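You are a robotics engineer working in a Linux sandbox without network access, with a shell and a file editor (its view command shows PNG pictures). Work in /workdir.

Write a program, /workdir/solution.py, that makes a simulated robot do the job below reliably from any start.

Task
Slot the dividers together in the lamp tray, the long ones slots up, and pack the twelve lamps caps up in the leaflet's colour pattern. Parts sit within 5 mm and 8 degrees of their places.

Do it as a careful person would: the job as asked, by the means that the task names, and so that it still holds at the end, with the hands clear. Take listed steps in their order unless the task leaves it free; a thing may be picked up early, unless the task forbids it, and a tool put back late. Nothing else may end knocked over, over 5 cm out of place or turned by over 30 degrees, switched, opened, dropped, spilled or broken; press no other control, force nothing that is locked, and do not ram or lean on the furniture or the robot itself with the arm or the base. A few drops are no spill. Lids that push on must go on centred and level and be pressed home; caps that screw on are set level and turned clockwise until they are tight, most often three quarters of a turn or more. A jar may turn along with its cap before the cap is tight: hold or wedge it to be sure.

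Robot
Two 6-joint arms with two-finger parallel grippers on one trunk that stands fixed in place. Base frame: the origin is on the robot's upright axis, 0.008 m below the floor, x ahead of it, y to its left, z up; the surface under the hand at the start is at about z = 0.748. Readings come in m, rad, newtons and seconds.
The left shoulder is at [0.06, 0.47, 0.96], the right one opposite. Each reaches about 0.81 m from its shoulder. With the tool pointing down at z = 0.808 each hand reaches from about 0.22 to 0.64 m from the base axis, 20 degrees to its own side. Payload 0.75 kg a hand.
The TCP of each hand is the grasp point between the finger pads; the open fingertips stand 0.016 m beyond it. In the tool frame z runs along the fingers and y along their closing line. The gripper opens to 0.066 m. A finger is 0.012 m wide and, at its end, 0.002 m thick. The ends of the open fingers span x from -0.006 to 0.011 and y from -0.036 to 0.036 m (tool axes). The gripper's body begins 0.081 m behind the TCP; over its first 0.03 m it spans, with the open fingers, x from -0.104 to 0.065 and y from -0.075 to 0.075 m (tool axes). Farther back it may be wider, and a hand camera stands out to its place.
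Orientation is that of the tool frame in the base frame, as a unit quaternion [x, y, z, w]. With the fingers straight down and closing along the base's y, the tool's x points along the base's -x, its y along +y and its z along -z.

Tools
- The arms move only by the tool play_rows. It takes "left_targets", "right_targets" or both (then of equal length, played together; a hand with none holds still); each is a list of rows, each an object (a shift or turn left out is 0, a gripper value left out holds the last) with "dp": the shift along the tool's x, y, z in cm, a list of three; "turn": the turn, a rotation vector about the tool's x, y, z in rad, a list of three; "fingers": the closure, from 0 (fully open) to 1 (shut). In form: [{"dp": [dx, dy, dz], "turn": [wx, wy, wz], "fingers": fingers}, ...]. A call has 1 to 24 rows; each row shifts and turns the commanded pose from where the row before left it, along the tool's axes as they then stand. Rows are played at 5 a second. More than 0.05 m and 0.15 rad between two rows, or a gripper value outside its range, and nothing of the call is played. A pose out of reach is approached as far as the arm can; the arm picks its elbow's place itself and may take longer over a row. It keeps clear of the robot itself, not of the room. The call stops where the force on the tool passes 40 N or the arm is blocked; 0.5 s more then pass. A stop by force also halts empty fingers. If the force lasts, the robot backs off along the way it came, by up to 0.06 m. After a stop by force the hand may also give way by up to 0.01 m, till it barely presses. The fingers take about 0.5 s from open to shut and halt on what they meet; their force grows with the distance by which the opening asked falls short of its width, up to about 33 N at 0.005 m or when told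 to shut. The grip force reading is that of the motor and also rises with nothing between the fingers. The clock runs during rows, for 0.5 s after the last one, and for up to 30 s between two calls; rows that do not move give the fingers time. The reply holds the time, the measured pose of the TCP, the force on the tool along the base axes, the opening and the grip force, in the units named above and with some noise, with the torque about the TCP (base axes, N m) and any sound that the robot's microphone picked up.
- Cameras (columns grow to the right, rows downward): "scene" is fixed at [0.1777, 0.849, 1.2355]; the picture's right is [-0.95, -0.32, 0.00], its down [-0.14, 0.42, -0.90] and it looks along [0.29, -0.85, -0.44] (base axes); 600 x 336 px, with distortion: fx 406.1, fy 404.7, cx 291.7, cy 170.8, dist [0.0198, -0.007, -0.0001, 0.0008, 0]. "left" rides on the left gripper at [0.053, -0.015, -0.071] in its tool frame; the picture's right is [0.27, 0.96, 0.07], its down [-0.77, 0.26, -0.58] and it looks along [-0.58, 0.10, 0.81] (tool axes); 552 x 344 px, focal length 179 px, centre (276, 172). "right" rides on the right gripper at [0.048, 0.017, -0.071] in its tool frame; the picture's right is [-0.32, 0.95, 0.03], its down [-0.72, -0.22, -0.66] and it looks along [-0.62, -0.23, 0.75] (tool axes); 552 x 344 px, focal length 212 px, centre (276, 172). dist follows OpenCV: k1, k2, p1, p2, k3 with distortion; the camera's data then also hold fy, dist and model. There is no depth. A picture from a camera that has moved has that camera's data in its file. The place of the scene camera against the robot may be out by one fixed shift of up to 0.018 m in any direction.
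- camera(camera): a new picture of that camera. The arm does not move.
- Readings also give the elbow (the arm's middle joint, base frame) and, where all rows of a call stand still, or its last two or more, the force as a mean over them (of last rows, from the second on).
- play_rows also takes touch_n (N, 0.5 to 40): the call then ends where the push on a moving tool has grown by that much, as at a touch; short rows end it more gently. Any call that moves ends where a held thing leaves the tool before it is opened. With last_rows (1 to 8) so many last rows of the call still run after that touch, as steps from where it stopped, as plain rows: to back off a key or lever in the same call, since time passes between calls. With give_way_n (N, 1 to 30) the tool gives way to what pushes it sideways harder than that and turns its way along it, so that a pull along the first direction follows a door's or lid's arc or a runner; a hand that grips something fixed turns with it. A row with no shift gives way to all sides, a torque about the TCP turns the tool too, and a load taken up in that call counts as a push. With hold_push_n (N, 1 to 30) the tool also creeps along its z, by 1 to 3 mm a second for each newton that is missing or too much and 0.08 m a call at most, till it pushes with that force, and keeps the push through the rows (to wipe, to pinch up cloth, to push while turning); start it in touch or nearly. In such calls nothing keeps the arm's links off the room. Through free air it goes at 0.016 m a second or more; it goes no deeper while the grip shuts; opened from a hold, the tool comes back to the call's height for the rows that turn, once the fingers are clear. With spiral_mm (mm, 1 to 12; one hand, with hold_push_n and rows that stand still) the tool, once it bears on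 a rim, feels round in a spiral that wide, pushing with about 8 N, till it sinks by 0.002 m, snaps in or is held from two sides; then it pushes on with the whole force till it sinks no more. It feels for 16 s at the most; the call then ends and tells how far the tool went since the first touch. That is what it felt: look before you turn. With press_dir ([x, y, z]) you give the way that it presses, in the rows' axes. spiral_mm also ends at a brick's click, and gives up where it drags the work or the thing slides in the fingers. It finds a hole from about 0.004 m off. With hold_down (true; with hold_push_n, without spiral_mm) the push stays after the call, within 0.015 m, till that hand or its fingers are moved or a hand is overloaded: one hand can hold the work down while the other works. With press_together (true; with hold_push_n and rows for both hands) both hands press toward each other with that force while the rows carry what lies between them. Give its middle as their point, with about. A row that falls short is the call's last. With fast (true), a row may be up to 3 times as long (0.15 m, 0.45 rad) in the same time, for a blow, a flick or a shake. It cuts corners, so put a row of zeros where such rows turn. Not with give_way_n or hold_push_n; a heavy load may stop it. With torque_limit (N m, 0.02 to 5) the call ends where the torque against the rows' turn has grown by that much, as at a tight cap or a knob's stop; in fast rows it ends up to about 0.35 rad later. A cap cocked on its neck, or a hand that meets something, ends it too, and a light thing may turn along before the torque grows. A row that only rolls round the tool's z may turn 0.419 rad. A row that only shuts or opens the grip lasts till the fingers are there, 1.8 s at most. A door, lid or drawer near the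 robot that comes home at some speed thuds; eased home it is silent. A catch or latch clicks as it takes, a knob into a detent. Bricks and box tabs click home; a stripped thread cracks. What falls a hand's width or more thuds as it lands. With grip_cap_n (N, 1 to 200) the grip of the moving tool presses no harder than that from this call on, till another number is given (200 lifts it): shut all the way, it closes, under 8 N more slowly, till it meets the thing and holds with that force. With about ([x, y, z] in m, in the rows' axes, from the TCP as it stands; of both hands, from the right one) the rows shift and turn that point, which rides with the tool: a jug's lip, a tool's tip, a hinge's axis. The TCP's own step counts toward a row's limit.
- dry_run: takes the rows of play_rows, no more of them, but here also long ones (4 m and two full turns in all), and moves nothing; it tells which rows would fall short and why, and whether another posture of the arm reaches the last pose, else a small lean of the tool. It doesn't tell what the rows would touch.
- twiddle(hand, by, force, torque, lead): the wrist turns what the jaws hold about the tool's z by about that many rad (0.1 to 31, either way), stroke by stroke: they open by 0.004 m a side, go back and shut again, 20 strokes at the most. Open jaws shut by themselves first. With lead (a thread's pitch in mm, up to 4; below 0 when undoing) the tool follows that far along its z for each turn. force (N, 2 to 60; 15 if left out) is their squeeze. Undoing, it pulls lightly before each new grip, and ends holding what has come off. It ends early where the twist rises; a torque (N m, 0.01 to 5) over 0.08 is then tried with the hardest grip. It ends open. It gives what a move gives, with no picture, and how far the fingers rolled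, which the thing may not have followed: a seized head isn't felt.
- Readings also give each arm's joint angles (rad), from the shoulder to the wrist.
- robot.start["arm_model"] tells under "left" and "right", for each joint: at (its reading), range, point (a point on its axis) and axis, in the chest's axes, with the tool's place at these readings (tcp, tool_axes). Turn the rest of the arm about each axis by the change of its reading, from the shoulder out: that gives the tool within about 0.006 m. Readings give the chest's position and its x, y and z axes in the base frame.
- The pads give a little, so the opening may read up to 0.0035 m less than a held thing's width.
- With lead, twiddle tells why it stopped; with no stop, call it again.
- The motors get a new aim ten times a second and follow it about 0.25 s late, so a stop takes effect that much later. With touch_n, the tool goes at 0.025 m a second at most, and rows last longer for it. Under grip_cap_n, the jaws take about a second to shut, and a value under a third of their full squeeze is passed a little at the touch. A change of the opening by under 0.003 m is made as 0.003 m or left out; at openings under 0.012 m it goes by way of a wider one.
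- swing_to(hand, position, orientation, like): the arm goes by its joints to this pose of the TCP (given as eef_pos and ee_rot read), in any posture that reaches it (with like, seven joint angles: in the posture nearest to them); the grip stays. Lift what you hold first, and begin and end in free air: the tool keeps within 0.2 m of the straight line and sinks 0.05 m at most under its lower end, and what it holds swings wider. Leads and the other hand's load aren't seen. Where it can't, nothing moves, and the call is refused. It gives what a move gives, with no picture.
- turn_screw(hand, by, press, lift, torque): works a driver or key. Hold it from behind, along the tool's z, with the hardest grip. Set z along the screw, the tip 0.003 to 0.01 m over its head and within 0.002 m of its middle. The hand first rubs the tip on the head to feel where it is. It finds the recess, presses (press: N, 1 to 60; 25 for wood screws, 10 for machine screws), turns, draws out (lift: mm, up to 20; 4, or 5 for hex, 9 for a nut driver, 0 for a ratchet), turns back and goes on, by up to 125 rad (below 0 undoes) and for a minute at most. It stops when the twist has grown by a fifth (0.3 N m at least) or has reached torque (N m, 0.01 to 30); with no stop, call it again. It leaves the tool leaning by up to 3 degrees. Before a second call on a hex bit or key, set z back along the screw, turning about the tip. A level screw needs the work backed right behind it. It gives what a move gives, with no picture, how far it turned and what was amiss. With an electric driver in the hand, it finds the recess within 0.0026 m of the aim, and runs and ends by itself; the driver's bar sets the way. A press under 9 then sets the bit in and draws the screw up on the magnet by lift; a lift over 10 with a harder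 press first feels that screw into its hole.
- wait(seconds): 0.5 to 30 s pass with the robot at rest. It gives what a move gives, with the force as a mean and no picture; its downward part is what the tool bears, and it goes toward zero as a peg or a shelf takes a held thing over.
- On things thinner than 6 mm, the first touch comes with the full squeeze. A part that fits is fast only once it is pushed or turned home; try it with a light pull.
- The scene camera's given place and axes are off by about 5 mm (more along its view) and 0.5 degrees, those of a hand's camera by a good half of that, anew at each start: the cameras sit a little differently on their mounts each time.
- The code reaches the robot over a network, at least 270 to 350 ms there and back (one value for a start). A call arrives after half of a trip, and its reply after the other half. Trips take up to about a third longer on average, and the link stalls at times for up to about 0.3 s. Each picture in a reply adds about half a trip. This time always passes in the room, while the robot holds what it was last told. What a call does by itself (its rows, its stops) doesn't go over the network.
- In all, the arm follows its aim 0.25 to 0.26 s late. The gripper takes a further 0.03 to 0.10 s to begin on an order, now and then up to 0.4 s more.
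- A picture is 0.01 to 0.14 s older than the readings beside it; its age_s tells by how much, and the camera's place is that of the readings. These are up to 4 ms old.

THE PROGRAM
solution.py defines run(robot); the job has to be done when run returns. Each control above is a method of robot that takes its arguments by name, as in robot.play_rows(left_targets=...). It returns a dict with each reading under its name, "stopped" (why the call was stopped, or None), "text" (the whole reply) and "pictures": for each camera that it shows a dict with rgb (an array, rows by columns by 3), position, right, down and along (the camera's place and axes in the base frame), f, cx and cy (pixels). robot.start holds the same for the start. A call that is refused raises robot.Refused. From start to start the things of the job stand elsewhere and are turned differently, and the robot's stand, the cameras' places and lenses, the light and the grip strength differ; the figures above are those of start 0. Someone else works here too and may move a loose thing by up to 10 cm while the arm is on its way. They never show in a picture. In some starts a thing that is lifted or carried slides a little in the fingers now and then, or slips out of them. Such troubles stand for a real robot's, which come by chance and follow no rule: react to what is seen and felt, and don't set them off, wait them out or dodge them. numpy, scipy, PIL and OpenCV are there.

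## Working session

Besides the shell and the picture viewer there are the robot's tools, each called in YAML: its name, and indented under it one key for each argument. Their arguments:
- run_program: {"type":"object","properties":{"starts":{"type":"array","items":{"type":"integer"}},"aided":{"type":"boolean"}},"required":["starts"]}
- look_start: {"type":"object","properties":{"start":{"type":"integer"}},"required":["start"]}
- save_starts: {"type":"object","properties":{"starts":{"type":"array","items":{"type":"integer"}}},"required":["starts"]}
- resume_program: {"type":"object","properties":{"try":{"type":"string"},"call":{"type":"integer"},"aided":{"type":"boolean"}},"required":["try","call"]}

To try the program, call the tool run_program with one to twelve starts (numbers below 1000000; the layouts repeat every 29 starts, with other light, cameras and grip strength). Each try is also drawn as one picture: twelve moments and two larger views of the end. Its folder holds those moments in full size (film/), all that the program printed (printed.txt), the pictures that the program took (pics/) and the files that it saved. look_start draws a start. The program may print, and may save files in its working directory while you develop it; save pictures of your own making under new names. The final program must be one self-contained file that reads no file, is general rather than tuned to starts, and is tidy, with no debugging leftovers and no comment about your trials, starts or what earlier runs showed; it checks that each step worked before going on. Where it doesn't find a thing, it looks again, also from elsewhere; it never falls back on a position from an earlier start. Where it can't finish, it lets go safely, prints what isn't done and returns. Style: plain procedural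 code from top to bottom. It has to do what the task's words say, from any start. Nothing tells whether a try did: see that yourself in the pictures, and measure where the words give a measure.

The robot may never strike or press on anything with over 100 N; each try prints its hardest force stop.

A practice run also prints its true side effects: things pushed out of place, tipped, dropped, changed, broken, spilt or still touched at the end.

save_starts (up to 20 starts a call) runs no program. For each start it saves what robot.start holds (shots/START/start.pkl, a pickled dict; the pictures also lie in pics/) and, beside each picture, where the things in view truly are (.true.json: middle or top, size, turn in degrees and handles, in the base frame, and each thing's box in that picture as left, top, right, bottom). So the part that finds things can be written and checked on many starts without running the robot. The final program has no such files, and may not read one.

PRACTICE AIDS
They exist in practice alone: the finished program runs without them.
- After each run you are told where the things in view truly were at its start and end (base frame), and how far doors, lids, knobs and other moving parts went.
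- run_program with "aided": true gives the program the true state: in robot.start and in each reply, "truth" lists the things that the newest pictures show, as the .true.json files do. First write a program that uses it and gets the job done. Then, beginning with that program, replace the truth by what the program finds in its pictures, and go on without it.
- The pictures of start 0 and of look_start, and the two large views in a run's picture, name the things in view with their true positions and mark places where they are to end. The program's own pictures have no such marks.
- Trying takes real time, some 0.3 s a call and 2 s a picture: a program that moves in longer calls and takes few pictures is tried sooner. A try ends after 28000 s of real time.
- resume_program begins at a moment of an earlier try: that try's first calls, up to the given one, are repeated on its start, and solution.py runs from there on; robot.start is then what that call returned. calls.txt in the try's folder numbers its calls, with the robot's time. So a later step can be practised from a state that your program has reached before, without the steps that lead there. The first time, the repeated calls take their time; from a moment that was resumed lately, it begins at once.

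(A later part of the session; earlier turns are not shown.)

```bash
cd /workdir/dev; ls -la . src; wc -l src/*; cat src/10_head.py src/20_models.py
```

```text
.:
total 145960
drwxr-xr-x 3 agent agent     4096 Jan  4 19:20 .
drwxr-xr-x 8 agent agent     4096 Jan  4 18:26 ..
-rw-r--r-- 1 agent agent     2435 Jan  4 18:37 ba.py
-rw-r--r-- 1 agent agent 74653211 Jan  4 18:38 ba6.pkl
-rw-r--r-- 1 agent agent      254 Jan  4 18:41 build.py
-rw-r--r-- 1 agent agent     1259 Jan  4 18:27 common.py
-rw-r--r-- 1 agent agent     1013 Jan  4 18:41 dbg.py
-rw-r--r-- 1 agent agent     1811 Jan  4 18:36 fing.py
-rw-r--r-- 1 agent agent     1068 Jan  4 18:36 fing2.py
-rw-r--r-- 1 agent agent     1806 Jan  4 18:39 fing3.py
-rw-r--r-- 1 agent agent 74623380 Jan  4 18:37 fit6.pkl
-rw-r--r-- 1 agent agent     1272 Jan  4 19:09 jl.py
-rw-r--r-- 1 agent agent     2217 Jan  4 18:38 kin.py
-rw-r--r-- 1 agent agent     2442 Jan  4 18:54 leaf.pkl
-rw-r--r-- 1 agent agent     1821 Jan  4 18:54 leaf.py
-rw-r--r-- 1 agent agent     3162 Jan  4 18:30 lib0.py
-rw-r--r-- 1 agent agent    73644 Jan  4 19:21 sol_.py
drwxr-xr-x 2 agent agent     4096 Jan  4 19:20 src
-rw-r--r-- 1 agent agent     1441 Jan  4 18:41 t1.py
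-rw-r--r-- 1 agent agent     3923 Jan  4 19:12 tctl.py
-rw-r--r-- 1 agent agent     2602 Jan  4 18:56 tplan.py
-rw-r--r-- 1 agent agent    10337 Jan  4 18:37 trk.py
-rw-r--r-- 1 agent agent     1303 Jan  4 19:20 tsurvey.py
-rw-r--r-- 1 agent agent     5131 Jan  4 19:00 x_exp.py
-rw-r--r-- 1 agent agent     1694 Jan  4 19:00 x_log.py
-rw-r--r-- 1 agent agent     1041 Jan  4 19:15 x_survey.py

src:
total 96
drwxr-xr-x 2 agent agent  4096 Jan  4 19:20 .
drwxr-xr-x 3 agent agent  4096 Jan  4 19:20 ..
-rw-r--r-- 1 agent agent  6820 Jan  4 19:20 10_head.py
-rw-r--r-- 1 agent agent  8021 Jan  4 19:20 20_models.py
-rw-r--r-- 1 agent agent  5027 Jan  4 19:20 30_filter.py
-rw-r--r-- 1 agent agent 17318 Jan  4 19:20 40_track.py
-rw-r--r-- 1 agent agent  5234 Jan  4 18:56 50_room.py
-rw-r--r-- 1 agent agent  7583 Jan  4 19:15 55_motion.py
-rw-r--r-- 1 agent agent  9251 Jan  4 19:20 60_find.py
-rw-r--r-- 1 agent agent 14376 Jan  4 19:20 70_plan.py
  172 src/10_head.py
  150 src/20_models.py
  124 src/30_filter.py
  360 src/40_track.py
  120 src/50_room.py
  163 src/55_motion.py
  149 src/60_find.py
  272 src/70_plan.py
 1510 total
"""Slot the dividers together in the lamp tray and pack the lamps in the leaflet's pattern.

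The hand cameras fit edge models of the tray, dividers, lamps and fingers. One Kalman filter holds
the poses of all things, their common scale, the table's height and the errors of both arms.
Grips are chosen by reach and clearance, and every step is checked in a new picture.
"""
from itertools import islice, product
from types import SimpleNamespace

import cv2
import numpy as np
from scipy import ndimage
from scipy.spatial.transform import Rotation

MM = 0.001
X, Y, Z = np.eye(3)
HANDS = ("left", "right")
OTHER = {"left": "right", "right": "left"}
SIDE = {"left": 1, "right": -1}
COLOURS = ("red", "yellow", "blue")
KINDS = ("tray",) + 2 * ("long",) + 3 * ("short",) + 12 * ("lamp",)

# The robot.
UPPER_ARM = np.array([0.05955, 0.0, 0.3])
FOREARM = 0.3
WRIST_TO_TCP = 0.1998
JOINT_SIGNS = {"left": np.array([-1, 1, 1, -1, 1, -1]), "right": np.ones(6)}
STRETCH = 0.6  # the farthest that the wrist is taken from the shoulder
JOINT_LOW = np.array([-1.9, -1.2, 0.4, -2.2, 0.2, -2.9])
JOINT_HIGH = np.array([1.9, 1.195, 2.8, 2.2, 2.1, 2.9])
LEAD = 0.001 * np.array([[-3, -90, -14, -3, -7, -3], [3, -5, 4, 3, 5, 3]])  # friction lag, backward and forward
FULL_OPENING = 0.066
FINGER_SECTIONS = MM * np.array([  # z, least x, greatest x, thickness
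    [17, -2, 8.5, 2], [-32, -20, 18, 23], [-44, -25, 27, 25], [-55, -28, 29, 26], [-63, -25, 23, 26],
    [-80, -25, 23, 26]])
HAND_BOXES = MM * np.array([  # rail, camera, bracket, motors
    [[-38, -77, -105], [20, 77, -81]], [[42, -30, -111], [68, 30, -64]], [[-114, -28, -138], [-38, 28, -95]],
    [[-35, -38, -225], [30, 38, -105]]])
PAD = MM * np.array([3, 0, 8])  # the middle of the pads in the tool frame

# The parts at scale 1. Their origin is the middle of the underside, x runs along their length.
TRAY = MM * np.array([110.5, 80.55, 49.7])  # half length, half width, height
TRAY_INSIDE = MM * np.array([102.85, 76.7, 3.8])  # half length, half width, floor
PITCH = 52.2 * MM
HALF_LENGTH = {"long": 105.8 * MM, "short": 75.7 * MM}
DIVIDER_HEIGHT = 55.8 * MM
HALF_CARD = 2.0 * MM
HALF_SLOT = 2.67 * MM
LAMP_BODY = MM * np.array([[16, 0], [20.4, 1.8], [21.8, 5.1], [22, 28], [21.8, 48.6], [20.9, 53.4], [19.6, 56.2],
                           [16.3, 58.1]])  # radius, height
LAMP_NECK = MM * np.array([[16.7, 58.1], [13.3, 78]])
LAMP_CAP = MM * np.array([[13, 78], [13, 95.5], [6, 104], [2.6, 104.8]])
LAMP_RADIUS = 22 * MM
LAMP_HEIGHT = 105 * MM

# The filter's state: scale, table height, then per arm its blocks, then six values per thing.
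SCALE, TABLE = 0, 1
BLOCKS = {hand: {name: slice(first + a, first + b) for name, a, b in (
    ("base", 0, 6), ("joints", 6, 12), ("mount", 12, 18), ("shake", 18, 24), ("bloom", 24, 26))}
    for hand, first in zip(HANDS, (2, 28))}
ARM_DOUBT = np.r_[[0.008] * 3, [0.008] * 3, [0.015] * 3, [0.05] * 3, [0.004] * 3, [0.006] * 3,
                  [0.0003] * 3, [0.0012] * 3, 0.15, 0.15]


# ---------------------------------------------------------------- poses and the arms' kinematics

def rigid(shift=(0, 0, 0), turn=(0, 0, 0)):
    pose = np.eye(4)
    pose[:3, :3] = cv2.Rodrigues(np.array(turn, float))[0]
    pose[:3, 3] = shift
    return pose


def inverse(pose):
    back = np.eye(4)
    back[:3, :3] = pose[:3, :3].T
    back[:3, 3] = -pose[:3, 3] @ pose[:3, :3]
    return back


def apply(pose, points):
    return points @ pose[:3, :3].T + pose[:3, 3]


def nudged(pose, step):
    return pose @ rigid(step[:3], step[3:])


def shifted(pose, shift):
    moved = pose.copy()
    moved[:3, 3] += shift
    return moved


def step_between(start, end):
    """The shift and turn that lead from one pose to another, along the axes of the first."""
    change = inverse(start) @ end
    return np.r_[change[:3, 3], Rotation.from_matrix(change[:3, :3]).as_rotvec()]


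def norm(vectors):
    return np.sqrt(np.square(vectors).sum(-1))


def unit(vectors):
    return vectors / (norm(vectors)[..., None] + 1e-12)


def adjoint(pose):
    """Maps a small step along a pose's own axes to the same motion about the world's origin."""
    axes = pose[:3, :3]
    return np.block([[axes, np.cross(pose[:3, 3], axes.T).T], [np.zeros((3, 3)), axes]])


def arm_frames(joints):
    """The frames of the six joints and of the tool, seen from the shoulder."""
    frames, frame = [], np.eye(4)
    for link, axis, angle in zip((0 * Z, 0 * Z, UPPER_ARM, FOREARM * Z, 0 * Z, 0 * Z), (Z, Y, Y, Z, Y, Z), joints):
        frame = frame @ rigid(link, axis * angle)
        frames.append(frame)
    return frames + [frame @ rigid(WRIST_TO_TCP * Z)]


def arm_joints(tool):
    """The joint angles, elbow up, for a tool pose seen from the shoulder. Too far gives a stretched arm."""
    wrist = tool[:3, 3] - WRIST_TO_TCP * tool[:3, 2]
    upper, crank = norm(UPPER_ARM), np.arctan2(UPPER_ARM[0], UPPER_ARM[2])
    bend = np.arccos(np.clip((wrist @ wrist - upper ** 2 - FOREARM ** 2) / (2 * upper * FOREARM), -1, 1))
    waist = np.arctan2(wrist[1], wrist[0])
    lean = np.arctan2(norm(wrist[:2]), wrist[2]) - np.arctan2(FOREARM * np.sin(bend), upper + FOREARM * np.cos(bend))
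    rest = (rigid(turn=waist * Z) @ rigid(turn=(lean + bend) * Y))[:3, :3].T @ tool[:3, :3]
    return np.array([waist, lean - crank, bend + crank, np.arctan2(rest[1, 2], rest[0, 2]),
                     np.arccos(np.clip(rest[2, 2], -1, 1)), np.arctan2(rest[2, 1], -rest[2, 0])])


def shoulder_pose(job, hand):
    return nudged(rigid(job.shoulder[hand]), job.state[BLOCKS[hand]["base"]])


def read_pose(job, hand):
    return rigid(job.reading[hand + "_eef_pos"], Rotation.from_quat(job.reading[hand + "_ee_rot"]).as_rotvec())


def read_joints(job, hand):
    return np.delete(job.reading[hand + "_joint angles"], 2) * JOINT_SIGNS[hand]


def true_frames(job, hand, joints):
    """Where the joints and the tool truly are when the motors read these angles."""
    shoulder = shoulder_pose(job, hand)
    return [shoulder @ frame for frame in arm_frames(joints + job.state[BLOCKS[hand]["joints"]])]


def tool_pose(job, hand):
    """Where the tool truly is now."""
    joints = read_joints(job, hand)
    rounding = inverse(shifted(arm_frames(joints)[-1], job.shoulder[hand])) @ job.read[hand]
    return nudged(true_frames(job, hand, joints)[-1] @ rounding, job.state[BLOCKS[hand]["shake"]])


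def motor_joints(job, hand, tool):
    """The motor angles that truly bring the tool to this pose."""
    tool = nudged(tool, -job.state[BLOCKS[hand]["shake"]])
    return arm_joints(inverse(shoulder_pose(job, hand)) @ tool) - job.state[BLOCKS[hand]["joints"]]


def joint_margin(joints):
    return min((joints - JOINT_LOW).min(), (JOINT_HIGH - joints).min())


def reaches(job, hand, tool):
    return joint_margin(motor_joints(job, hand, tool)) >= 0
# ---------------------------------------------------------------- shapes of the things

BRIGHT, EITHER = 0, -1  # Kinds of edge. Kinds 1 to 3 are the rims of the three colours.


def crease(start, end, first, second, hollow=False, lit=False):
    """Points along a straight edge between two faces with these normals. Lit: the first is the brighter one."""
    start, end = np.array(start, float), np.array(end, float)
    count = max(2, int(norm(end - start) / (1.5 * MM)))
    points = start + np.arange(1, count)[:, None] / count * (end - start)
    return np.c_[points, np.tile(np.r_[(end - start) / count, first, second, hollow, lit], (count - 1, 1))]


def tray_creases():
    length, width, height = TRAY
    inner_x, inner_y, floor = TRAY_INSIDE
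    mouths = [-inner_y] + [side * PITCH / 2 + rim * 5.5 * MM for side in (-1, 1) for rim in (-1, 1)] + [inner_y]
    edges = []
    for a in (-1, 1):
        edges += [crease([-length, a * width, height], [length, a * width, height], Z, a * Y),
                  crease([a * length, -width, height], [a * length, width, height], Z, a * X)]
        for level, hollow in ((height, False), (floor, True)):
            edges.append(crease([-inner_x, a * inner_y, level], [inner_x, a * inner_y, level], Z, -a * Y, hollow))
            edges += [crease([a * inner_x, low, level], [a * inner_x, high, level], Z, -a * X, hollow)
                      for low, high in zip(mouths[::2], mouths[1::2])]
        for side, rim in product((-1, 1), (-1, 1)):
            y = side * PITCH / 2 + rim * HALF_SLOT
            edges.append(crease([a * inner_x, y, 8 * MM], [a * inner_x, y, 42 * MM], -a * X, -rim * Y, lit=True))
    return np.vstack(edges)


def divider_outline(kind):
    """The divider's outline as (x, z) corners, anticlockwise."""
    half, height = HALF_LENGTH[kind], DIVIDER_HEIGHT
    notch = np.array([[-6 * MM, 0], [-HALF_SLOT, 5 * MM], [-HALF_SLOT, height / 2]])
    notch = np.vstack([notch, notch[::-1] * [-1, 1]])
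    below = [notch + [x * PITCH, 0] for x in (-0.5, 0.5)] if kind == "short" else []
    above = [[x * PITCH, height] - notch for x in (1, 0, -1)] if kind == "long" else []
    end = np.array([[half - 3 * MM, 0], [half, 6 * MM], [half, height]])
    return np.vstack(below + [end] + above + [end[::-1] * [-1, 1]])


def divider_creases(kind):
    corners = np.insert(divider_outline(kind), 1, 0, axis=1)
    edges = []
    for a in (-1, 1):
        edges += [crease(start + a * HALF_CARD * Y, end + a * HALF_CARD * Y, unit(np.cross(Y, end - start)), a * Y)
                  for start, end in zip(corners, np.roll(corners, -1, axis=0))]
        tip = np.array([a * HALF_LENGTH[kind], 0, DIVIDER_HEIGHT])
        edges.append(crease(tip - HALF_CARD * Y, tip + HALF_CARD * Y, Z, a * X))
    return np.vstack(edges)


def rings(profile, count=60):
    """The points of a body of revolution, ring by ring."""
    angles = np.arange(count) * 2 * np.pi / count
    return np.vstack([np.c_[r * np.cos(angles), r * np.sin(angles), np.full(count, z)] for r, z in profile])


def solid_boxes(kind):
    """The tray's walls or a divider as boxes: least and greatest corner."""
    if kind != "tray":
        return np.array([[[-HALF_LENGTH[kind], -HALF_CARD, 0], [HALF_LENGTH[kind], HALF_CARD, DIVIDER_HEIGHT]]])
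    (x, y, z), (inner_x, inner_y, _) = TRAY, TRAY_INSIDE
    return np.array([[[-x, inner_y, 0], [x, y, z]], [[-x, -y, 0], [x, -inner_y, z]],
                     [[inner_x, -y, 0], [x, y, z]], [[-x, -y, 0], [-inner_x, y, z]]])


CREASES = {"tray": tray_creases(), "long": divider_creases("long"), "short": divider_creases("short")}
BOXES = {kind: solid_boxes(kind) for kind in CREASES}
LAMP_RINGS = [rings(profile) for profile in (LAMP_BODY, LAMP_NECK, LAMP_CAP)]


def card_edges(kind, eye, up):
    """The edges of a cardboard part that show from this eye: point, tangent, bright side, kind.

    The light comes from above, so of two faces the one that looks more upward is the brighter.
    """
    table = CREASES[kind]
    points, first, second = table[:, :3], table[:, 6:9], table[:, 9:12]
    hollow, lit = table[:, 12] > 0, table[:, 13] > 0
    view = unit(eye - points)
    facing = np.c_[(first * view).sum(1), (second * view).sum(1)]
    light = np.where(facing > 0.05, np.c_[first @ up + lit, second @ up], -9.0)
    both = facing.min(1) > 0.05
    clear = light.max(1) - np.where(both, light.min(1), 0) > 0.6
    toward = np.where((light.argmax(1) == 0)[:, None], second, first) * np.where(hollow, 1, -1)[:, None]
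    shown = np.where(hollow, both, np.where(lit, facing[:, 0], facing.max(1)) > 0.1) & (clear | ~both)
    return np.c_[table[:, :6], toward, np.where(clear, BRIGHT, EITHER)][shown]


def lamp_edges(colour, eye):
    """The outlines of a lamp's body, neck and cap and the rings between them, as seen from this eye."""
    ahead = unit(LAMP_HEIGHT / 2 * Z - eye)
    across = np.linalg.svd(ahead[None])[2][1:]
    kind = 1 + COLOURS.index(colour)
    edges = []
    for points, part_kind in zip(LAMP_RINGS, (kind, EITHER, EITHER)):
        rays = points - eye
        flat = rays @ across.T / np.maximum(rays @ ahead, MM)[:, None]
        hull = points[cv2.convexHull(np.float32(flat * 1000), returnPoints=False)[:, 0]]
        hull = np.vstack([hull, hull[:1]])
        walked = np.r_[0, np.cumsum(norm(np.diff(hull, axis=0)))]
        line = np.column_stack([np.interp(np.linspace(0, walked[-1], 141), walked, column) for column in hull.T])
        middle = (line[1:] + line[:-1]) / 2
        outline = np.c_[middle, np.diff(line, axis=0), points.mean(0) - middle, np.full(140, part_kind)]
        joined = np.abs(middle[:, 2:] - LAMP_NECK[:, 1]).min(1) < 0.5 * MM
        edges.append(outline[~joined])
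    for ring, ring_kind in zip(np.split(LAMP_RINGS[1], 2), (kind, EITHER)):
        outward = unit(ring * [1, 1, 0])
        rim = np.c_[ring, np.roll(ring, -1, axis=0) - ring, 0.15 * outward - Z, np.full(len(ring), ring_kind)]
        edges.append(rim[(unit(eye - ring) * (outward + 0.1 * Z)).sum(1) > 0.1])
    return np.vstack(edges)


def finger_edges(opening, eye):
    """The straight stretches of the fingers' outline, in the tool frame."""
    edges = []
    for side in (-1, 1):
        stretches = [([8.3, 2.3, 15], [15.75, 18.6, -22], [0.3, 1, 0.5])]
        if opening > 0.02 and eye[1] * side < opening / 2 - 0.008:
            stretches += [([-2.6, 0.4, 15], [-22.2, 5.75, -40], [-0.3, -1, 0]),
                          ([-0.5, 0.2, 16.8], [7.5, 0.5, 17.5], [0, 0, 1])]
        for start, end, outward in stretches:
            start, end = (MM * np.array([start, end]) + opening / 2 * Y) * [1, side, 1]
            edges.append(crease(start, end, np.multiply(outward, [1, side, 1]), 0 * Z)[:, :10])
    return np.vstack(edges)


def behind_boxes(boxes, eye, points, margin):
    """Which points these boxes, grown by a margin, hide from the eye."""
    rays = points - eye + 1e-9
    a, b = (boxes[:, :1] - margin - eye) / rays, (boxes[:, 1:] + margin - eye) / rays
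    enter, leave = np.minimum(a, b).max(2), np.maximum(a, b).min(2)
    return ((enter < leave) & (enter < 1) & (leave > 0)).any(0)


def hidden_by(kind, eye, points, own):
    """Which points a thing hides from the eye, all in the thing's frame at scale 1. Own: they lie on it."""
    if kind in BOXES:
        return behind_boxes(BOXES[kind], eye, points, -0.3 * MM if own else 1.2 * MM)
    rays = points - eye + 1e-9
    hidden = np.zeros(len(points), bool)
    for radius, low, high in MM * np.array([[23, 0, 56], [16, 58.5, 77], [14.2, 78.5, 102]]):
        a, b = (low - eye[2]) / rays[:, 2], (high - eye[2]) / rays[:, 2]
        enter, leave = np.clip(np.minimum(a, b), 0, 1), np.clip(np.maximum(a, b), 0, 1)
        closest = np.clip(-(rays[:, :2] @ eye[:2]) / np.square(rays[:, :2]).sum(1), enter, leave)
        itself = own & (points[:, 2] > low - 3 * MM) & (points[:, 2] < high + 3.1 * MM)
        hidden |= (enter < leave) & (norm(eye[:2] + closest[:, None] * rays[:, :2]) < radius) & ~itself
    return hidden
```

```bash
cd /workdir/dev; cat src/30_filter.py src/40_track.py
```

```text
# ---------------------------------------------------------------- what is known of the scene

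def new_job(robot):
    """All that the program knows. Every thing starts as lost."""
    start = robot.start
    doubt = np.r_[0.06, 0.012, ARM_DOUBT, ARM_DOUBT]
    things = [SimpleNamespace(kind=kind, colour=None, carrier="table", local=np.eye(4), lost=True, sightings=0,
                              misses=0, support=0.0, shown=0.0, block=slice(first, first + 6))
              for kind, first in zip(KINDS, len(doubt) + 6 * np.arange(len(KINDS)))]
    doubt = np.r_[doubt, np.full(6 * len(things), MM)]
    job = SimpleNamespace(robot=robot, reading=start, read={}, aim={}, shoulder={}, mount={}, adrift=set(HANDS),
                          lead={hand: LEAD.copy() for hand in HANDS}, random=np.random.default_rng(0),
                          state=np.r_[1.0, 0.742, np.zeros(len(doubt) - 2)], doubt=np.diag(doubt ** 2),
                          things=things, tray=things[0], fixtures=[], leaflet=None, pattern=None, ground=None)
    for hand in HANDS:
        model = start["arm_model"][hand]
        job.shoulder[hand] = np.add(start["chest position"], model["point"][1])
        turn = Rotation.from_matrix(np.transpose(model["tool_axes"])).as_rotvec()
        job.read[hand] = rigid(start[hand + "_eef_pos"], turn)
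        job.aim[hand] = read_joints(job, hand)
        job.mount[hand] = inverse(job.read[hand]) @ given_camera(start["pictures"][hand])
    return job


def given_camera(picture):
    axes = np.column_stack([picture["right"], picture["down"], picture["along"]])
    return rigid(picture["position"], Rotation.from_matrix(axes).as_rotvec())


def mount_pose(job, hand):
    return nudged(np.eye(4), job.state[BLOCKS[hand]["mount"]]) @ job.mount[hand]


def carrier_pose(job, carrier):
    """The pose of what a thing rests on or is held by: the table, the tray or a hand."""
    if carrier == "table":
        return rigid(job.state[TABLE] * Z)
    return pose_of(job, job.tray) if carrier == "tray" else tool_pose(job, carrier)


def pose_of(job, thing):
    return carrier_pose(job, thing.carrier) @ thing.local


def carrier_motion(job, carrier):
    """How a carrier moves with each value of the state."""
    if carrier == "tray":
        return thing_motion(job, job.tray)
    motion = np.zeros((6, len(job.state)))
    if carrier == "table":
        motion[2, TABLE] = 1
        return motion
    frames = true_frames(job, carrier, read_joints(job, carrier))
    motion[:, BLOCKS[carrier]["base"]] = adjoint(shoulder_pose(job, carrier))
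    motion[:, BLOCKS[carrier]["joints"]] = np.column_stack(
        [adjoint(frame)[:, axis] for frame, axis in zip(frames, (5, 4, 4, 5, 4, 5))])
    motion[:, BLOCKS[carrier]["shake"]] = adjoint(frames[-1])
    return motion


def thing_motion(job, thing):
    motion = carrier_motion(job, thing.carrier)
    motion[:, thing.block] = adjoint(pose_of(job, thing))
    return motion


def forget(job, block, spread):
    """Starts a block of the state afresh. The columns of spread are its independent likely errors."""
    job.state[block] = job.doubt[block, :] = job.doubt[:, block] = 0
    loosen(job, block, spread)


def loosen(job, block, spread):
    job.doubt[block, block] += spread @ spread.T + 1e-10 * np.eye(len(spread))


def sliding(shift, turn, lift=0.0, tip=0.0):
    """The spread of a pose that is free to slide and turn on its underside."""
    return np.diag([shift, shift, lift, tip, tip, turn])


def slipping(thing, shift, turn):
    """The spread of a held thing that is free to slide and turn between the pads."""
    across = 0.4 if thing.kind == "lamp" else 0.1
    spread = np.diag([shift, 0.1 * shift, shift, across * turn, turn, across * turn])
    return adjoint(inverse(thing.local) @ rigid(PAD)) @ spread


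def rest_on(job, thing, carrier, spread, pose=None):
    """Notes that a thing now goes with this carrier."""
    pose = pose_of(job, thing) if pose is None else pose
    thing.local = inverse(carrier_pose(job, carrier)) @ pose
    thing.carrier, thing.lost, thing.misses = carrier, False, 0
    forget(job, thing.block, spread)


def correct(job, change):
    job.state += change
    for thing in job.things:
        thing.local = nudged(thing.local, job.state[thing.block])
        job.state[thing.block] = 0


def snapshot(job):
    return job.state.copy(), job.doubt.copy(), [dict(vars(thing)) for thing in job.things]


def restore(job, saved):
    job.state, job.doubt = saved[0].copy(), saved[1].copy()
    for thing, values in zip(job.things, saved[2]):
        vars(thing).update(values)


def middle_of(job, thing):
    height = {"lamp": LAMP_HEIGHT, "tray": TRAY[2]}.get(thing.kind, DIVIDER_HEIGHT)
    return apply(pose_of(job, thing), height / 2 * job.state[SCALE] * Z)


def present(job, *kinds):
    return [thing for thing in job.things if not thing.lost and (not kinds or thing.kind in kinds)]


def held_by(job, hand):
    return next((thing for thing in present(job) if thing.carrier == hand), None)
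# ---------------------------------------------------------------- fitting the shapes to a picture

PLAIN = 12  # so many marks of a thing have to show for a verdict on it
SUPPORTED = 0.6  # and this share of them has to lie on edges


def new_view(job, hand, picture):
    """A hand camera's picture with the channels in which edges are sought."""
    job.read[hand] = given_camera(picture) @ inverse(job.mount[hand])
    rgb = np.float32(picture["rgb"])
    smooth = cv2.GaussianBlur(rgb, (0, 0), 0.6)
    red, green, blue = smooth.transpose(2, 0, 1)
    weights = np.float32([0.35, 0.5, 0.15])
    light = cv2.GaussianBlur(255 * (rgb / 255) ** 2.2 @ weights, (0, 0), 0.6)
    view = SimpleNamespace(
        hand=hand, rgb=smooth, grey=smooth @ weights, focal=picture["f"], size=np.array(rgb.shape[1::-1]),
        centre=np.array([picture["cx"], picture["cy"]]) - 0.5, opening=job.reading[hand + "_opening"],
        squeezing=job.reading[hand + "_finger_force"] > 1, screens=arm_solids(job, OTHER[hand]) + job.fixtures[:1],
        channels=np.dstack([light, red - np.maximum(green, blue), np.minimum(red, green) - blue,
                            blue - (red + green) / 2]))
    view.colours = np.clip(view.channels[..., 1:] / (view.grey[..., None] + 8) * 5 - 1.7, 0, 1)
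    place_view(job, view)
    return view


def place_view(job, view):
    """Brings the view's pose and its mask of the fingers up to date with the state."""
    tool = tool_pose(job, view.hand)
    view.pose = tool @ mount_pose(job, view.hand)
    mask = np.zeros(view.grey.shape, np.uint8)
    for side in (-1, 1):
        corners = np.array([[[x, side * (view.opening / 2 + y), z] for x in (low, high) for y in (0, thickness)]
                            for z, low, high, thickness in FINGER_SECTIONS])
        pixels = np.int32(np.round(project(view, apply(tool, corners))[0]))
        for near, far in zip(pixels, pixels[1:]):
            cv2.fillConvexPoly(mask, cv2.convexHull(np.vstack([near, far])), 1)
    view.fingers = cv2.dilate(mask, np.ones((7, 7)))


def project(view, points):
    """The pixels and depths of points in the world."""
    local = (points - view.pose[:3, 3]) @ view.pose[:3, :3]
    return local[..., :2] / np.maximum(local[..., 2:], MM) * view.focal + view.centre, local[..., 2]


def rays_of(view, pixels):
    flat = (np.asarray(pixels, float) - view.centre) / view.focal
    return unit(np.insert(flat, 2, 1, axis=-1) @ view.pose[:3, :3].T)


def on_level(view, pixels, height):
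    """Where the rays of these pixels come down to a height."""
    rays = rays_of(view, pixels)
    return view.pose[:3, 3] + rays * (height - view.pose[2, 3]) / np.minimum(rays[..., 2:], -0.01)


def values_at(image, pixels, outside=0):
    grid = np.float32(pixels).reshape(len(pixels), -1, 2)
    smooth = cv2.INTER_NEAREST if image.dtype == np.uint8 else cv2.INTER_CUBIC
    values = cv2.remap(image, grid, None, smooth, borderValue=outside)
    return values.reshape(pixels.shape[:-1] + image.shape[2:])


def in_picture(view, pixels, depths):
    return (depths > 0.02) & (pixels > 4).all(-1) & (pixels < view.size - 5).all(-1)


def edge_marks(view, edges, pose, scale):
    """Marks some pixels apart along the edges in the picture: point, pixel, normal, kind."""
    points = apply(pose, edges[:, :3] * scale)
    pixels, depths = project(view, points)
    along = 10 * (project(view, points + 0.1 * edges[:, 3:6] @ pose[:3, :3].T)[0] - pixels)
    toward = project(view, points + MM * unit(edges[:, 6:9]) @ pose[:3, :3].T)[0] - pixels
    normals = unit(along[:, ::-1] * [1, -1])
    normals *= np.where((normals * toward).sum(1) < 0, -1, 1)[:, None]
    shown = in_picture(view, pixels, depths)
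    spaced = np.diff(np.floor(np.cumsum(norm(along) * shown) / 3), prepend=0) > 0
    return np.c_[points, pixels, normals, edges[:, 9]][shown & spaced]


def unhidden(job, view, points, owner=None):
    """Which points show in the view: not behind the fingers, the other arm, the leaflet or a thing."""
    pixels, depths = project(view, points)
    shown = in_picture(view, pixels, depths)
    if not shown.any():
        return shown
    shown &= values_at(view.fingers, pixels, 1) == 0
    eye, scale = view.pose[:3, 3], job.state[SCALE]
    for screen in view.screens:
        shown &= ~behind_boxes(screen.boxes, apply(screen.back, eye), apply(screen.back, points), 3 * MM)
    carriers = {carrier: carrier_pose(job, carrier) for carrier in {thing.carrier for thing in present(job)}}
    for thing in present(job):
        back = inverse(carriers[thing.carrier] @ thing.local)
        shown &= ~hidden_by(thing.kind, apply(back, eye) / scale, apply(back, points) / scale, thing is owner)
    return shown


def thing_marks(job, view, thing):
    pose, scale = pose_of(job, thing), job.state[SCALE]
    eye = apply(inverse(pose), view.pose[:3, 3]) / scale
    edges = lamp_edges(thing.colour, eye) if thing.kind == "lamp" else card_edges(thing.kind, eye, pose[2, :3])
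    marks = edge_marks(view, edges, pose, scale)
    return marks[unhidden(job, view, marks[:, :3], thing)]


def finger_marks(job, view):
    edges = finger_edges(view.opening, mount_pose(job, view.hand)[:3, 3])
    return edge_marks(view, edges, tool_pose(job, view.hand), 1.0)


def edge_peaks(view, marks, reach, masked=True):
    """Along each mark's normal, at half-pixel steps: where an edge of its kind peaks, and how clearly."""
    steps = np.arange(-reach - 1, reach + 1.1, 0.5)
    normals, kinds = marks[:, None, 5:7], marks[:, 7].astype(int)
    pixels = marks[:, None, 3:5] + steps[:, None] * normals
    tangents = normals[..., ::-1] * [1, -1]
    profiles = sum(values_at(view.channels, pixels + k * tangents) for k in (-1, 0, 1)) / 3
    level = np.where(kinds[:, None] > 0, 0.1 * values_at(view.grey, pixels) + 3, 0.17 * profiles[..., 0] + 1.7)
    profiles = profiles[np.arange(len(marks)), :, np.maximum(kinds, 0)]
    slopes = profiles[:, 2:] - profiles[:, :-2]
    slopes[kinds == EITHER] = np.abs(slopes[kinds == EITHER])
    before, here, after = slopes[:, :-2], slopes[:, 1:-1], slopes[:, 2:]
    usable = (pixels[:, 2:-2] > 3).all(-1) & (pixels[:, 2:-2] < view.size - 4).all(-1)
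    if masked:
        usable &= values_at(view.fingers, pixels[:, 2:-2], 1) == 0
    clearness = np.clip(here / np.maximum(level[:, 2:-2], 1) - 0.3, 0, 1) * (usable & (here > before) & (here >= after))
    fine = 0.25 * np.clip((before - after) / np.minimum(before - 2 * here + after, -1e-6), -1, 1)
    return steps[2:-2] + fine, clearness


def nearest_edges(view, marks, reach, masked=True):
    offsets, clearness = edge_peaks(view, marks, reach, masked)
    best = np.arange(len(marks)), np.argmax(clearness * np.exp(-np.square(offsets / reach)), axis=1)
    return offsets[best], clearness[best]


def mark_trust(marks):
    return np.where(marks[:, 7] == EITHER, 0.3, 1.0)


def support_of(view, marks):
    """The share of the marks that lie on an edge of their kind."""
    if len(marks) == 0:
        return 0.0
    offsets, clearness = nearest_edges(view, marks, 2)
    return np.average((np.abs(offsets) < 1) & (clearness > 0.1), weights=mark_trust(marks))


def mark_slopes(view, marks):
    """By how many pixels each mark moves along its normal for a small motion about the world's origin."""
    local = (marks[:, :3] - view.pose[:3, 3]) @ view.pose[:3, :3]
    normals = marks[:, 5:7]
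    slopes = view.focal / local[:, 2:] * np.c_[normals, -(normals * local[:, :2]).sum(1) / local[:, 2]]
    slopes = slopes @ view.pose[:3, :3].T
    return np.c_[slopes, np.cross(marks[:, :3], slopes)]


def state_slopes(job, view, thing, marks):
    """By how many pixels each mark of a thing (None: the fingers) moves with each value of the state."""
    blocks = BLOCKS[view.hand]
    motion = np.zeros((6, len(job.state)))
    if thing is not None:
        motion = thing_motion(job, thing) - carrier_motion(job, view.hand)
    motion[:, blocks["mount"]] -= adjoint(tool_pose(job, view.hand))
    moving = mark_slopes(view, marks)
    slopes = moving @ motion
    if thing is not None:
        slopes[:, SCALE] = (moving[:, :3] * (marks[:, :3] - pose_of(job, thing)[:3, 3])).sum(1) / job.state[SCALE]
    slopes[:, blocks["bloom"]] = -1.0 * np.c_[marks[:, 7] == BRIGHT, marks[:, 7] > 0]
    return slopes


def best_draw(job, view, marks, slopes, masked=True):
    """Searches, coarse to fine, for the unit-normal draw whose motion lays the most marks on edges."""
    width = np.percentile(norm(slopes), 80)
    reach = int(np.clip(3.5 * width, 4, 60))
    clearness = edge_peaks(view, marks, reach, masked)[1] * mark_trust(marks)[:, None]
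    count, rows = slopes.shape[1], np.arange(len(marks))[:, None]
    draws = np.vstack([np.zeros(count), 1.2 * job.random.normal(size=(300 * count, count))])
    blur = np.clip(width / 3, 0.9, 6)
    while True:
        lags = np.arange(-int(5 * blur), int(5 * blur) + 1) / 2
        gain = np.exp(ndimage.grey_dilation(np.log(clearness + 1e-4), structure=-0.5 * (lags[None] / blur) ** 2))
        gain[:, [0, -1]] = 0
        columns = np.clip(np.round(2 * (slopes @ draws.T + reach)).astype(int), 0, 4 * reach)
        best = draws[np.argsort(0.7 * np.square(draws).sum(1) - gain[rows, columns].sum(0))[:20]]
        if blur < 1:
            return best[0]
        scatter = np.linalg.cholesky(np.linalg.inv(4 * np.eye(count) + 3 * slopes.T @ slopes / len(marks) / blur ** 2))
        draws = np.vstack([best, np.repeat(best, 6 * count, axis=0)])
        draws[20:] += job.random.normal(size=draws[20:].shape) @ scatter.T
        blur *= 0.72


def robust_fit(slopes, offsets, weights, tolerance, pull):
    """Least squares with a unit prior centred on pull, in which stray marks count for little."""
    draw = np.zeros(slopes.shape[1])
    for _ in range(4):
        trusted = weights / (1 + np.square((offsets - slopes @ draw) / tolerance))
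        information = np.eye(len(draw)) + slopes.T @ (slopes * trusted[:, None])
        draw = np.linalg.solve(information, slopes.T @ (trusted * offsets) + pull)
    return draw, information


def rate(job, view, thing):
    """Notes how much of a thing should show in the view, and how well the picture bears that out."""
    marks = thing_marks(job, view, thing)
    thing.support, thing.shown = support_of(view, marks), mark_trust(marks).sum()
    rims = marks[marks[:, 7] > 0]
    if len(rims):
        tint = values_at(view.colours, rims[:, 3:5] + 3 * rims[:, 5:7])[:, COLOURS.index(thing.colour)]
        thing.support *= min(1, 0.3 + 2 * tint.mean())
    elif thing.kind == "lamp":
        thing.shown = min(thing.shown, PLAIN - 1)


def is_seen(thing):
    """Whether the last view showed the thing plainly where it is thought to be."""
    return not thing.lost and thing.shown >= PLAIN and thing.support >= SUPPORTED


def pull_in(job, view, things):
    """While the camera's pose is uncertain by pixels, searches widely for it. None stands for the fingers."""
    groups = [(thing, finger_marks(job, view) if thing is None else thing_marks(job, view, thing)) for thing in things]
    groups = [(thing, marks) for thing, marks in groups if len(marks)]
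    total = sum(len(marks) for _, marks in groups)
    change = np.zeros(len(job.state))
    if total >= 30:
        root = np.linalg.cholesky(job.doubt)
        stride = 1 + total // 400
        marks = np.vstack([marks for _, marks in groups])[::stride]
        slopes = np.vstack([state_slopes(job, view, *group) for group in groups])[::stride] @ root
        _, sizes, ways = np.linalg.svd(slopes, full_matrices=False)
        ways = ways[sizes > 0.6 * np.sqrt(len(marks))][:7]
        if len(ways):
            change = root @ ways.T @ best_draw(job, view, marks, slopes @ ways.T, things[0] is not None)
            correct(job, change)
            place_view(job, view)
    return change


def absorb(job, view, things, change):
    """The filter's update with these things' edges. Change: what the search has moved the state by."""
    root = np.linalg.cholesky(job.doubt)
    moved = np.linalg.solve(root, change)
    information = np.eye(len(root))
    bloom = BLOCKS[view.hand]["bloom"]
    for reach in (4, 2.5, 1.5):
        rows = []
        for thing in things:
            marks = finger_marks(job, view) if thing is None else thing_marks(job, view, thing)
            if len(marks):
                slopes = state_slopes(job, view, thing, marks)
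                offsets, clearness = nearest_edges(view, marks, reach, thing is not None)
                weights = clearness * mark_trust(marks) * (0.1 if thing is None else 1.0)
                rows.append(np.c_[offsets - slopes[:, bloom] @ job.state[bloom], weights, slopes @ root])
        if rows:
            rows = np.vstack(rows)
            draw, information = robust_fit(rows[:, 2:], rows[:, 0], rows[:, 1], reach / 3, -moved)
            moved += draw
            correct(job, root @ draw)
            place_view(job, view)
    half = np.linalg.solve(np.linalg.cholesky(information), root.T)
    job.doubt = half.T @ half


def fit(job, view, things):
    absorb(job, view, things, pull_in(job, view, things))


def trial(job, view, thing, pose, carrier, spread, sighted=False):
    """Fits a thing afresh from a pose. Gives the support and the resulting state, and leaves the state as it was.

    Sighted: the pose comes from this view, so it tells where the thing is in the picture and not on the table.
    """
    before = snapshot(job)
    rest_on(job, thing, carrier, spread, pose)
    if sighted:
        loosen(job, thing.block, np.vstack([0.1 * pose[:2, :3].T, np.zeros((3, 2))]))
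        middle = middle_of(job, thing)
        pixel, depth = project(view, middle)
        slopes = state_slopes(job, view, thing, np.c_[[np.r_[middle, pixel]] * 2, np.eye(2), [EITHER] * 2])
        gain = job.doubt @ slopes.T
        job.doubt -= gain @ np.linalg.solve(slopes @ gain + np.eye(2) * (7 * MM * view.focal / depth) ** 2, gain.T)
    fit(job, view, [thing] + [other for other in present(job) if thing is job.tray and other.carrier == "tray"])
    rate(job, view, thing)
    result = thing.support * (thing.shown >= PLAIN), snapshot(job)
    restore(job, before)
    place_view(job, view)
    return result


def adopt(job, view, trials, least):
    """Takes over the best of these trials if it has this much support."""
    best = 0, None
    for result in trials:
        best = max(best, result, key=lambda entry: entry[0])
        if best[0] > 0.88:
            break
    if best[0] >= least:
        restore(job, best[1])
        place_view(job, view)
    return best[0] >= least


def follow_up(job, view, thing):
    """Seeks a thing that fits badly close to where it was."""
    if thing.carrier in HANDS:
        spreads = [slipping(thing, 3 * MM, 0.06), slipping(thing, 7 * MM, 0.25)]
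    elif thing is job.tray:
        spreads = [sliding(3 * MM, 0.03), sliding(12 * MM, 0.1)]
    else:
        spreads = [sliding(4 * MM, 0.04, MM, 0.02), sliding(9 * MM, 0.1, 5 * MM, 0.1)]
    pose = pose_of(job, thing)
    adopt(job, view, (trial(job, view, thing, pose, thing.carrier, spread) for spread in spreads),
          max(SUPPORTED + 0.05, thing.support + 0.15))


def sight_doubt(job, view):
    """By how many pixels the uncertain pose of the camera moves the things that it should show."""
    doubts = []
    for thing in present(job):
        marks = thing_marks(job, view, thing)
        if len(marks) and thing.carrier not in HANDS:
            slopes = state_slopes(job, view, thing, marks)
            doubts.append(np.sqrt((slopes @ job.doubt * slopes).sum(1).mean()))
    return min(doubts, default=0.0)


def track(job, view):
    """Brings the state up to date with a view, follows things that were nudged and notes those that are gone.

    False where the view couldn't be matched to what is known.
    """
    for hand in HANDS:
        forget(job, BLOCKS[hand]["shake"], np.diag(ARM_DOUBT[18:24]))
        loosen(job, BLOCKS[hand]["joints"], 1e-4 * np.eye(6))
    for thing in present(job):
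        loosen(job, thing.block, slipping(thing, MM, 0.015) if thing.carrier in HANDS else sliding(0.2 * MM, 0.002))
    place_view(job, view)
    if not view.squeezing and view.opening > 2 * MM:
        fit(job, view, [None])
    before, unsure = snapshot(job), job.pattern is None and sight_doubt(job, view) > 1.5
    absorb(job, view, present(job), pull_in(job, view, [thing for thing in present(job) if thing.carrier not in HANDS]))
    for thing in present(job):
        rate(job, view, thing)
    if unsure and sum(thing.shown * (thing.support - 0.55) for thing in present(job)) < 8:
        restore(job, before)
        return False
    for thing in present(job):
        if thing.carrier == "tray":
            rate(job, view, thing)
        if thing.shown >= PLAIN and thing.support < 0.72 and not (thing.carrier == "tray" and job.tray.misses):
            follow_up(job, view, thing)
        if is_seen(thing):
            thing.sightings, thing.misses = thing.sightings + 1, 0
        elif thing.shown >= 1.5 * PLAIN and thing.support < 0.4 and not (thing.carrier == "tray" and job.tray.misses):
            thing.misses += 1 if thing.support > 0.2 or thing.carrier == "tray" else 2
            thing.lost = thing.misses >= 2 and thing.carrier not in HANDS
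    return True
```

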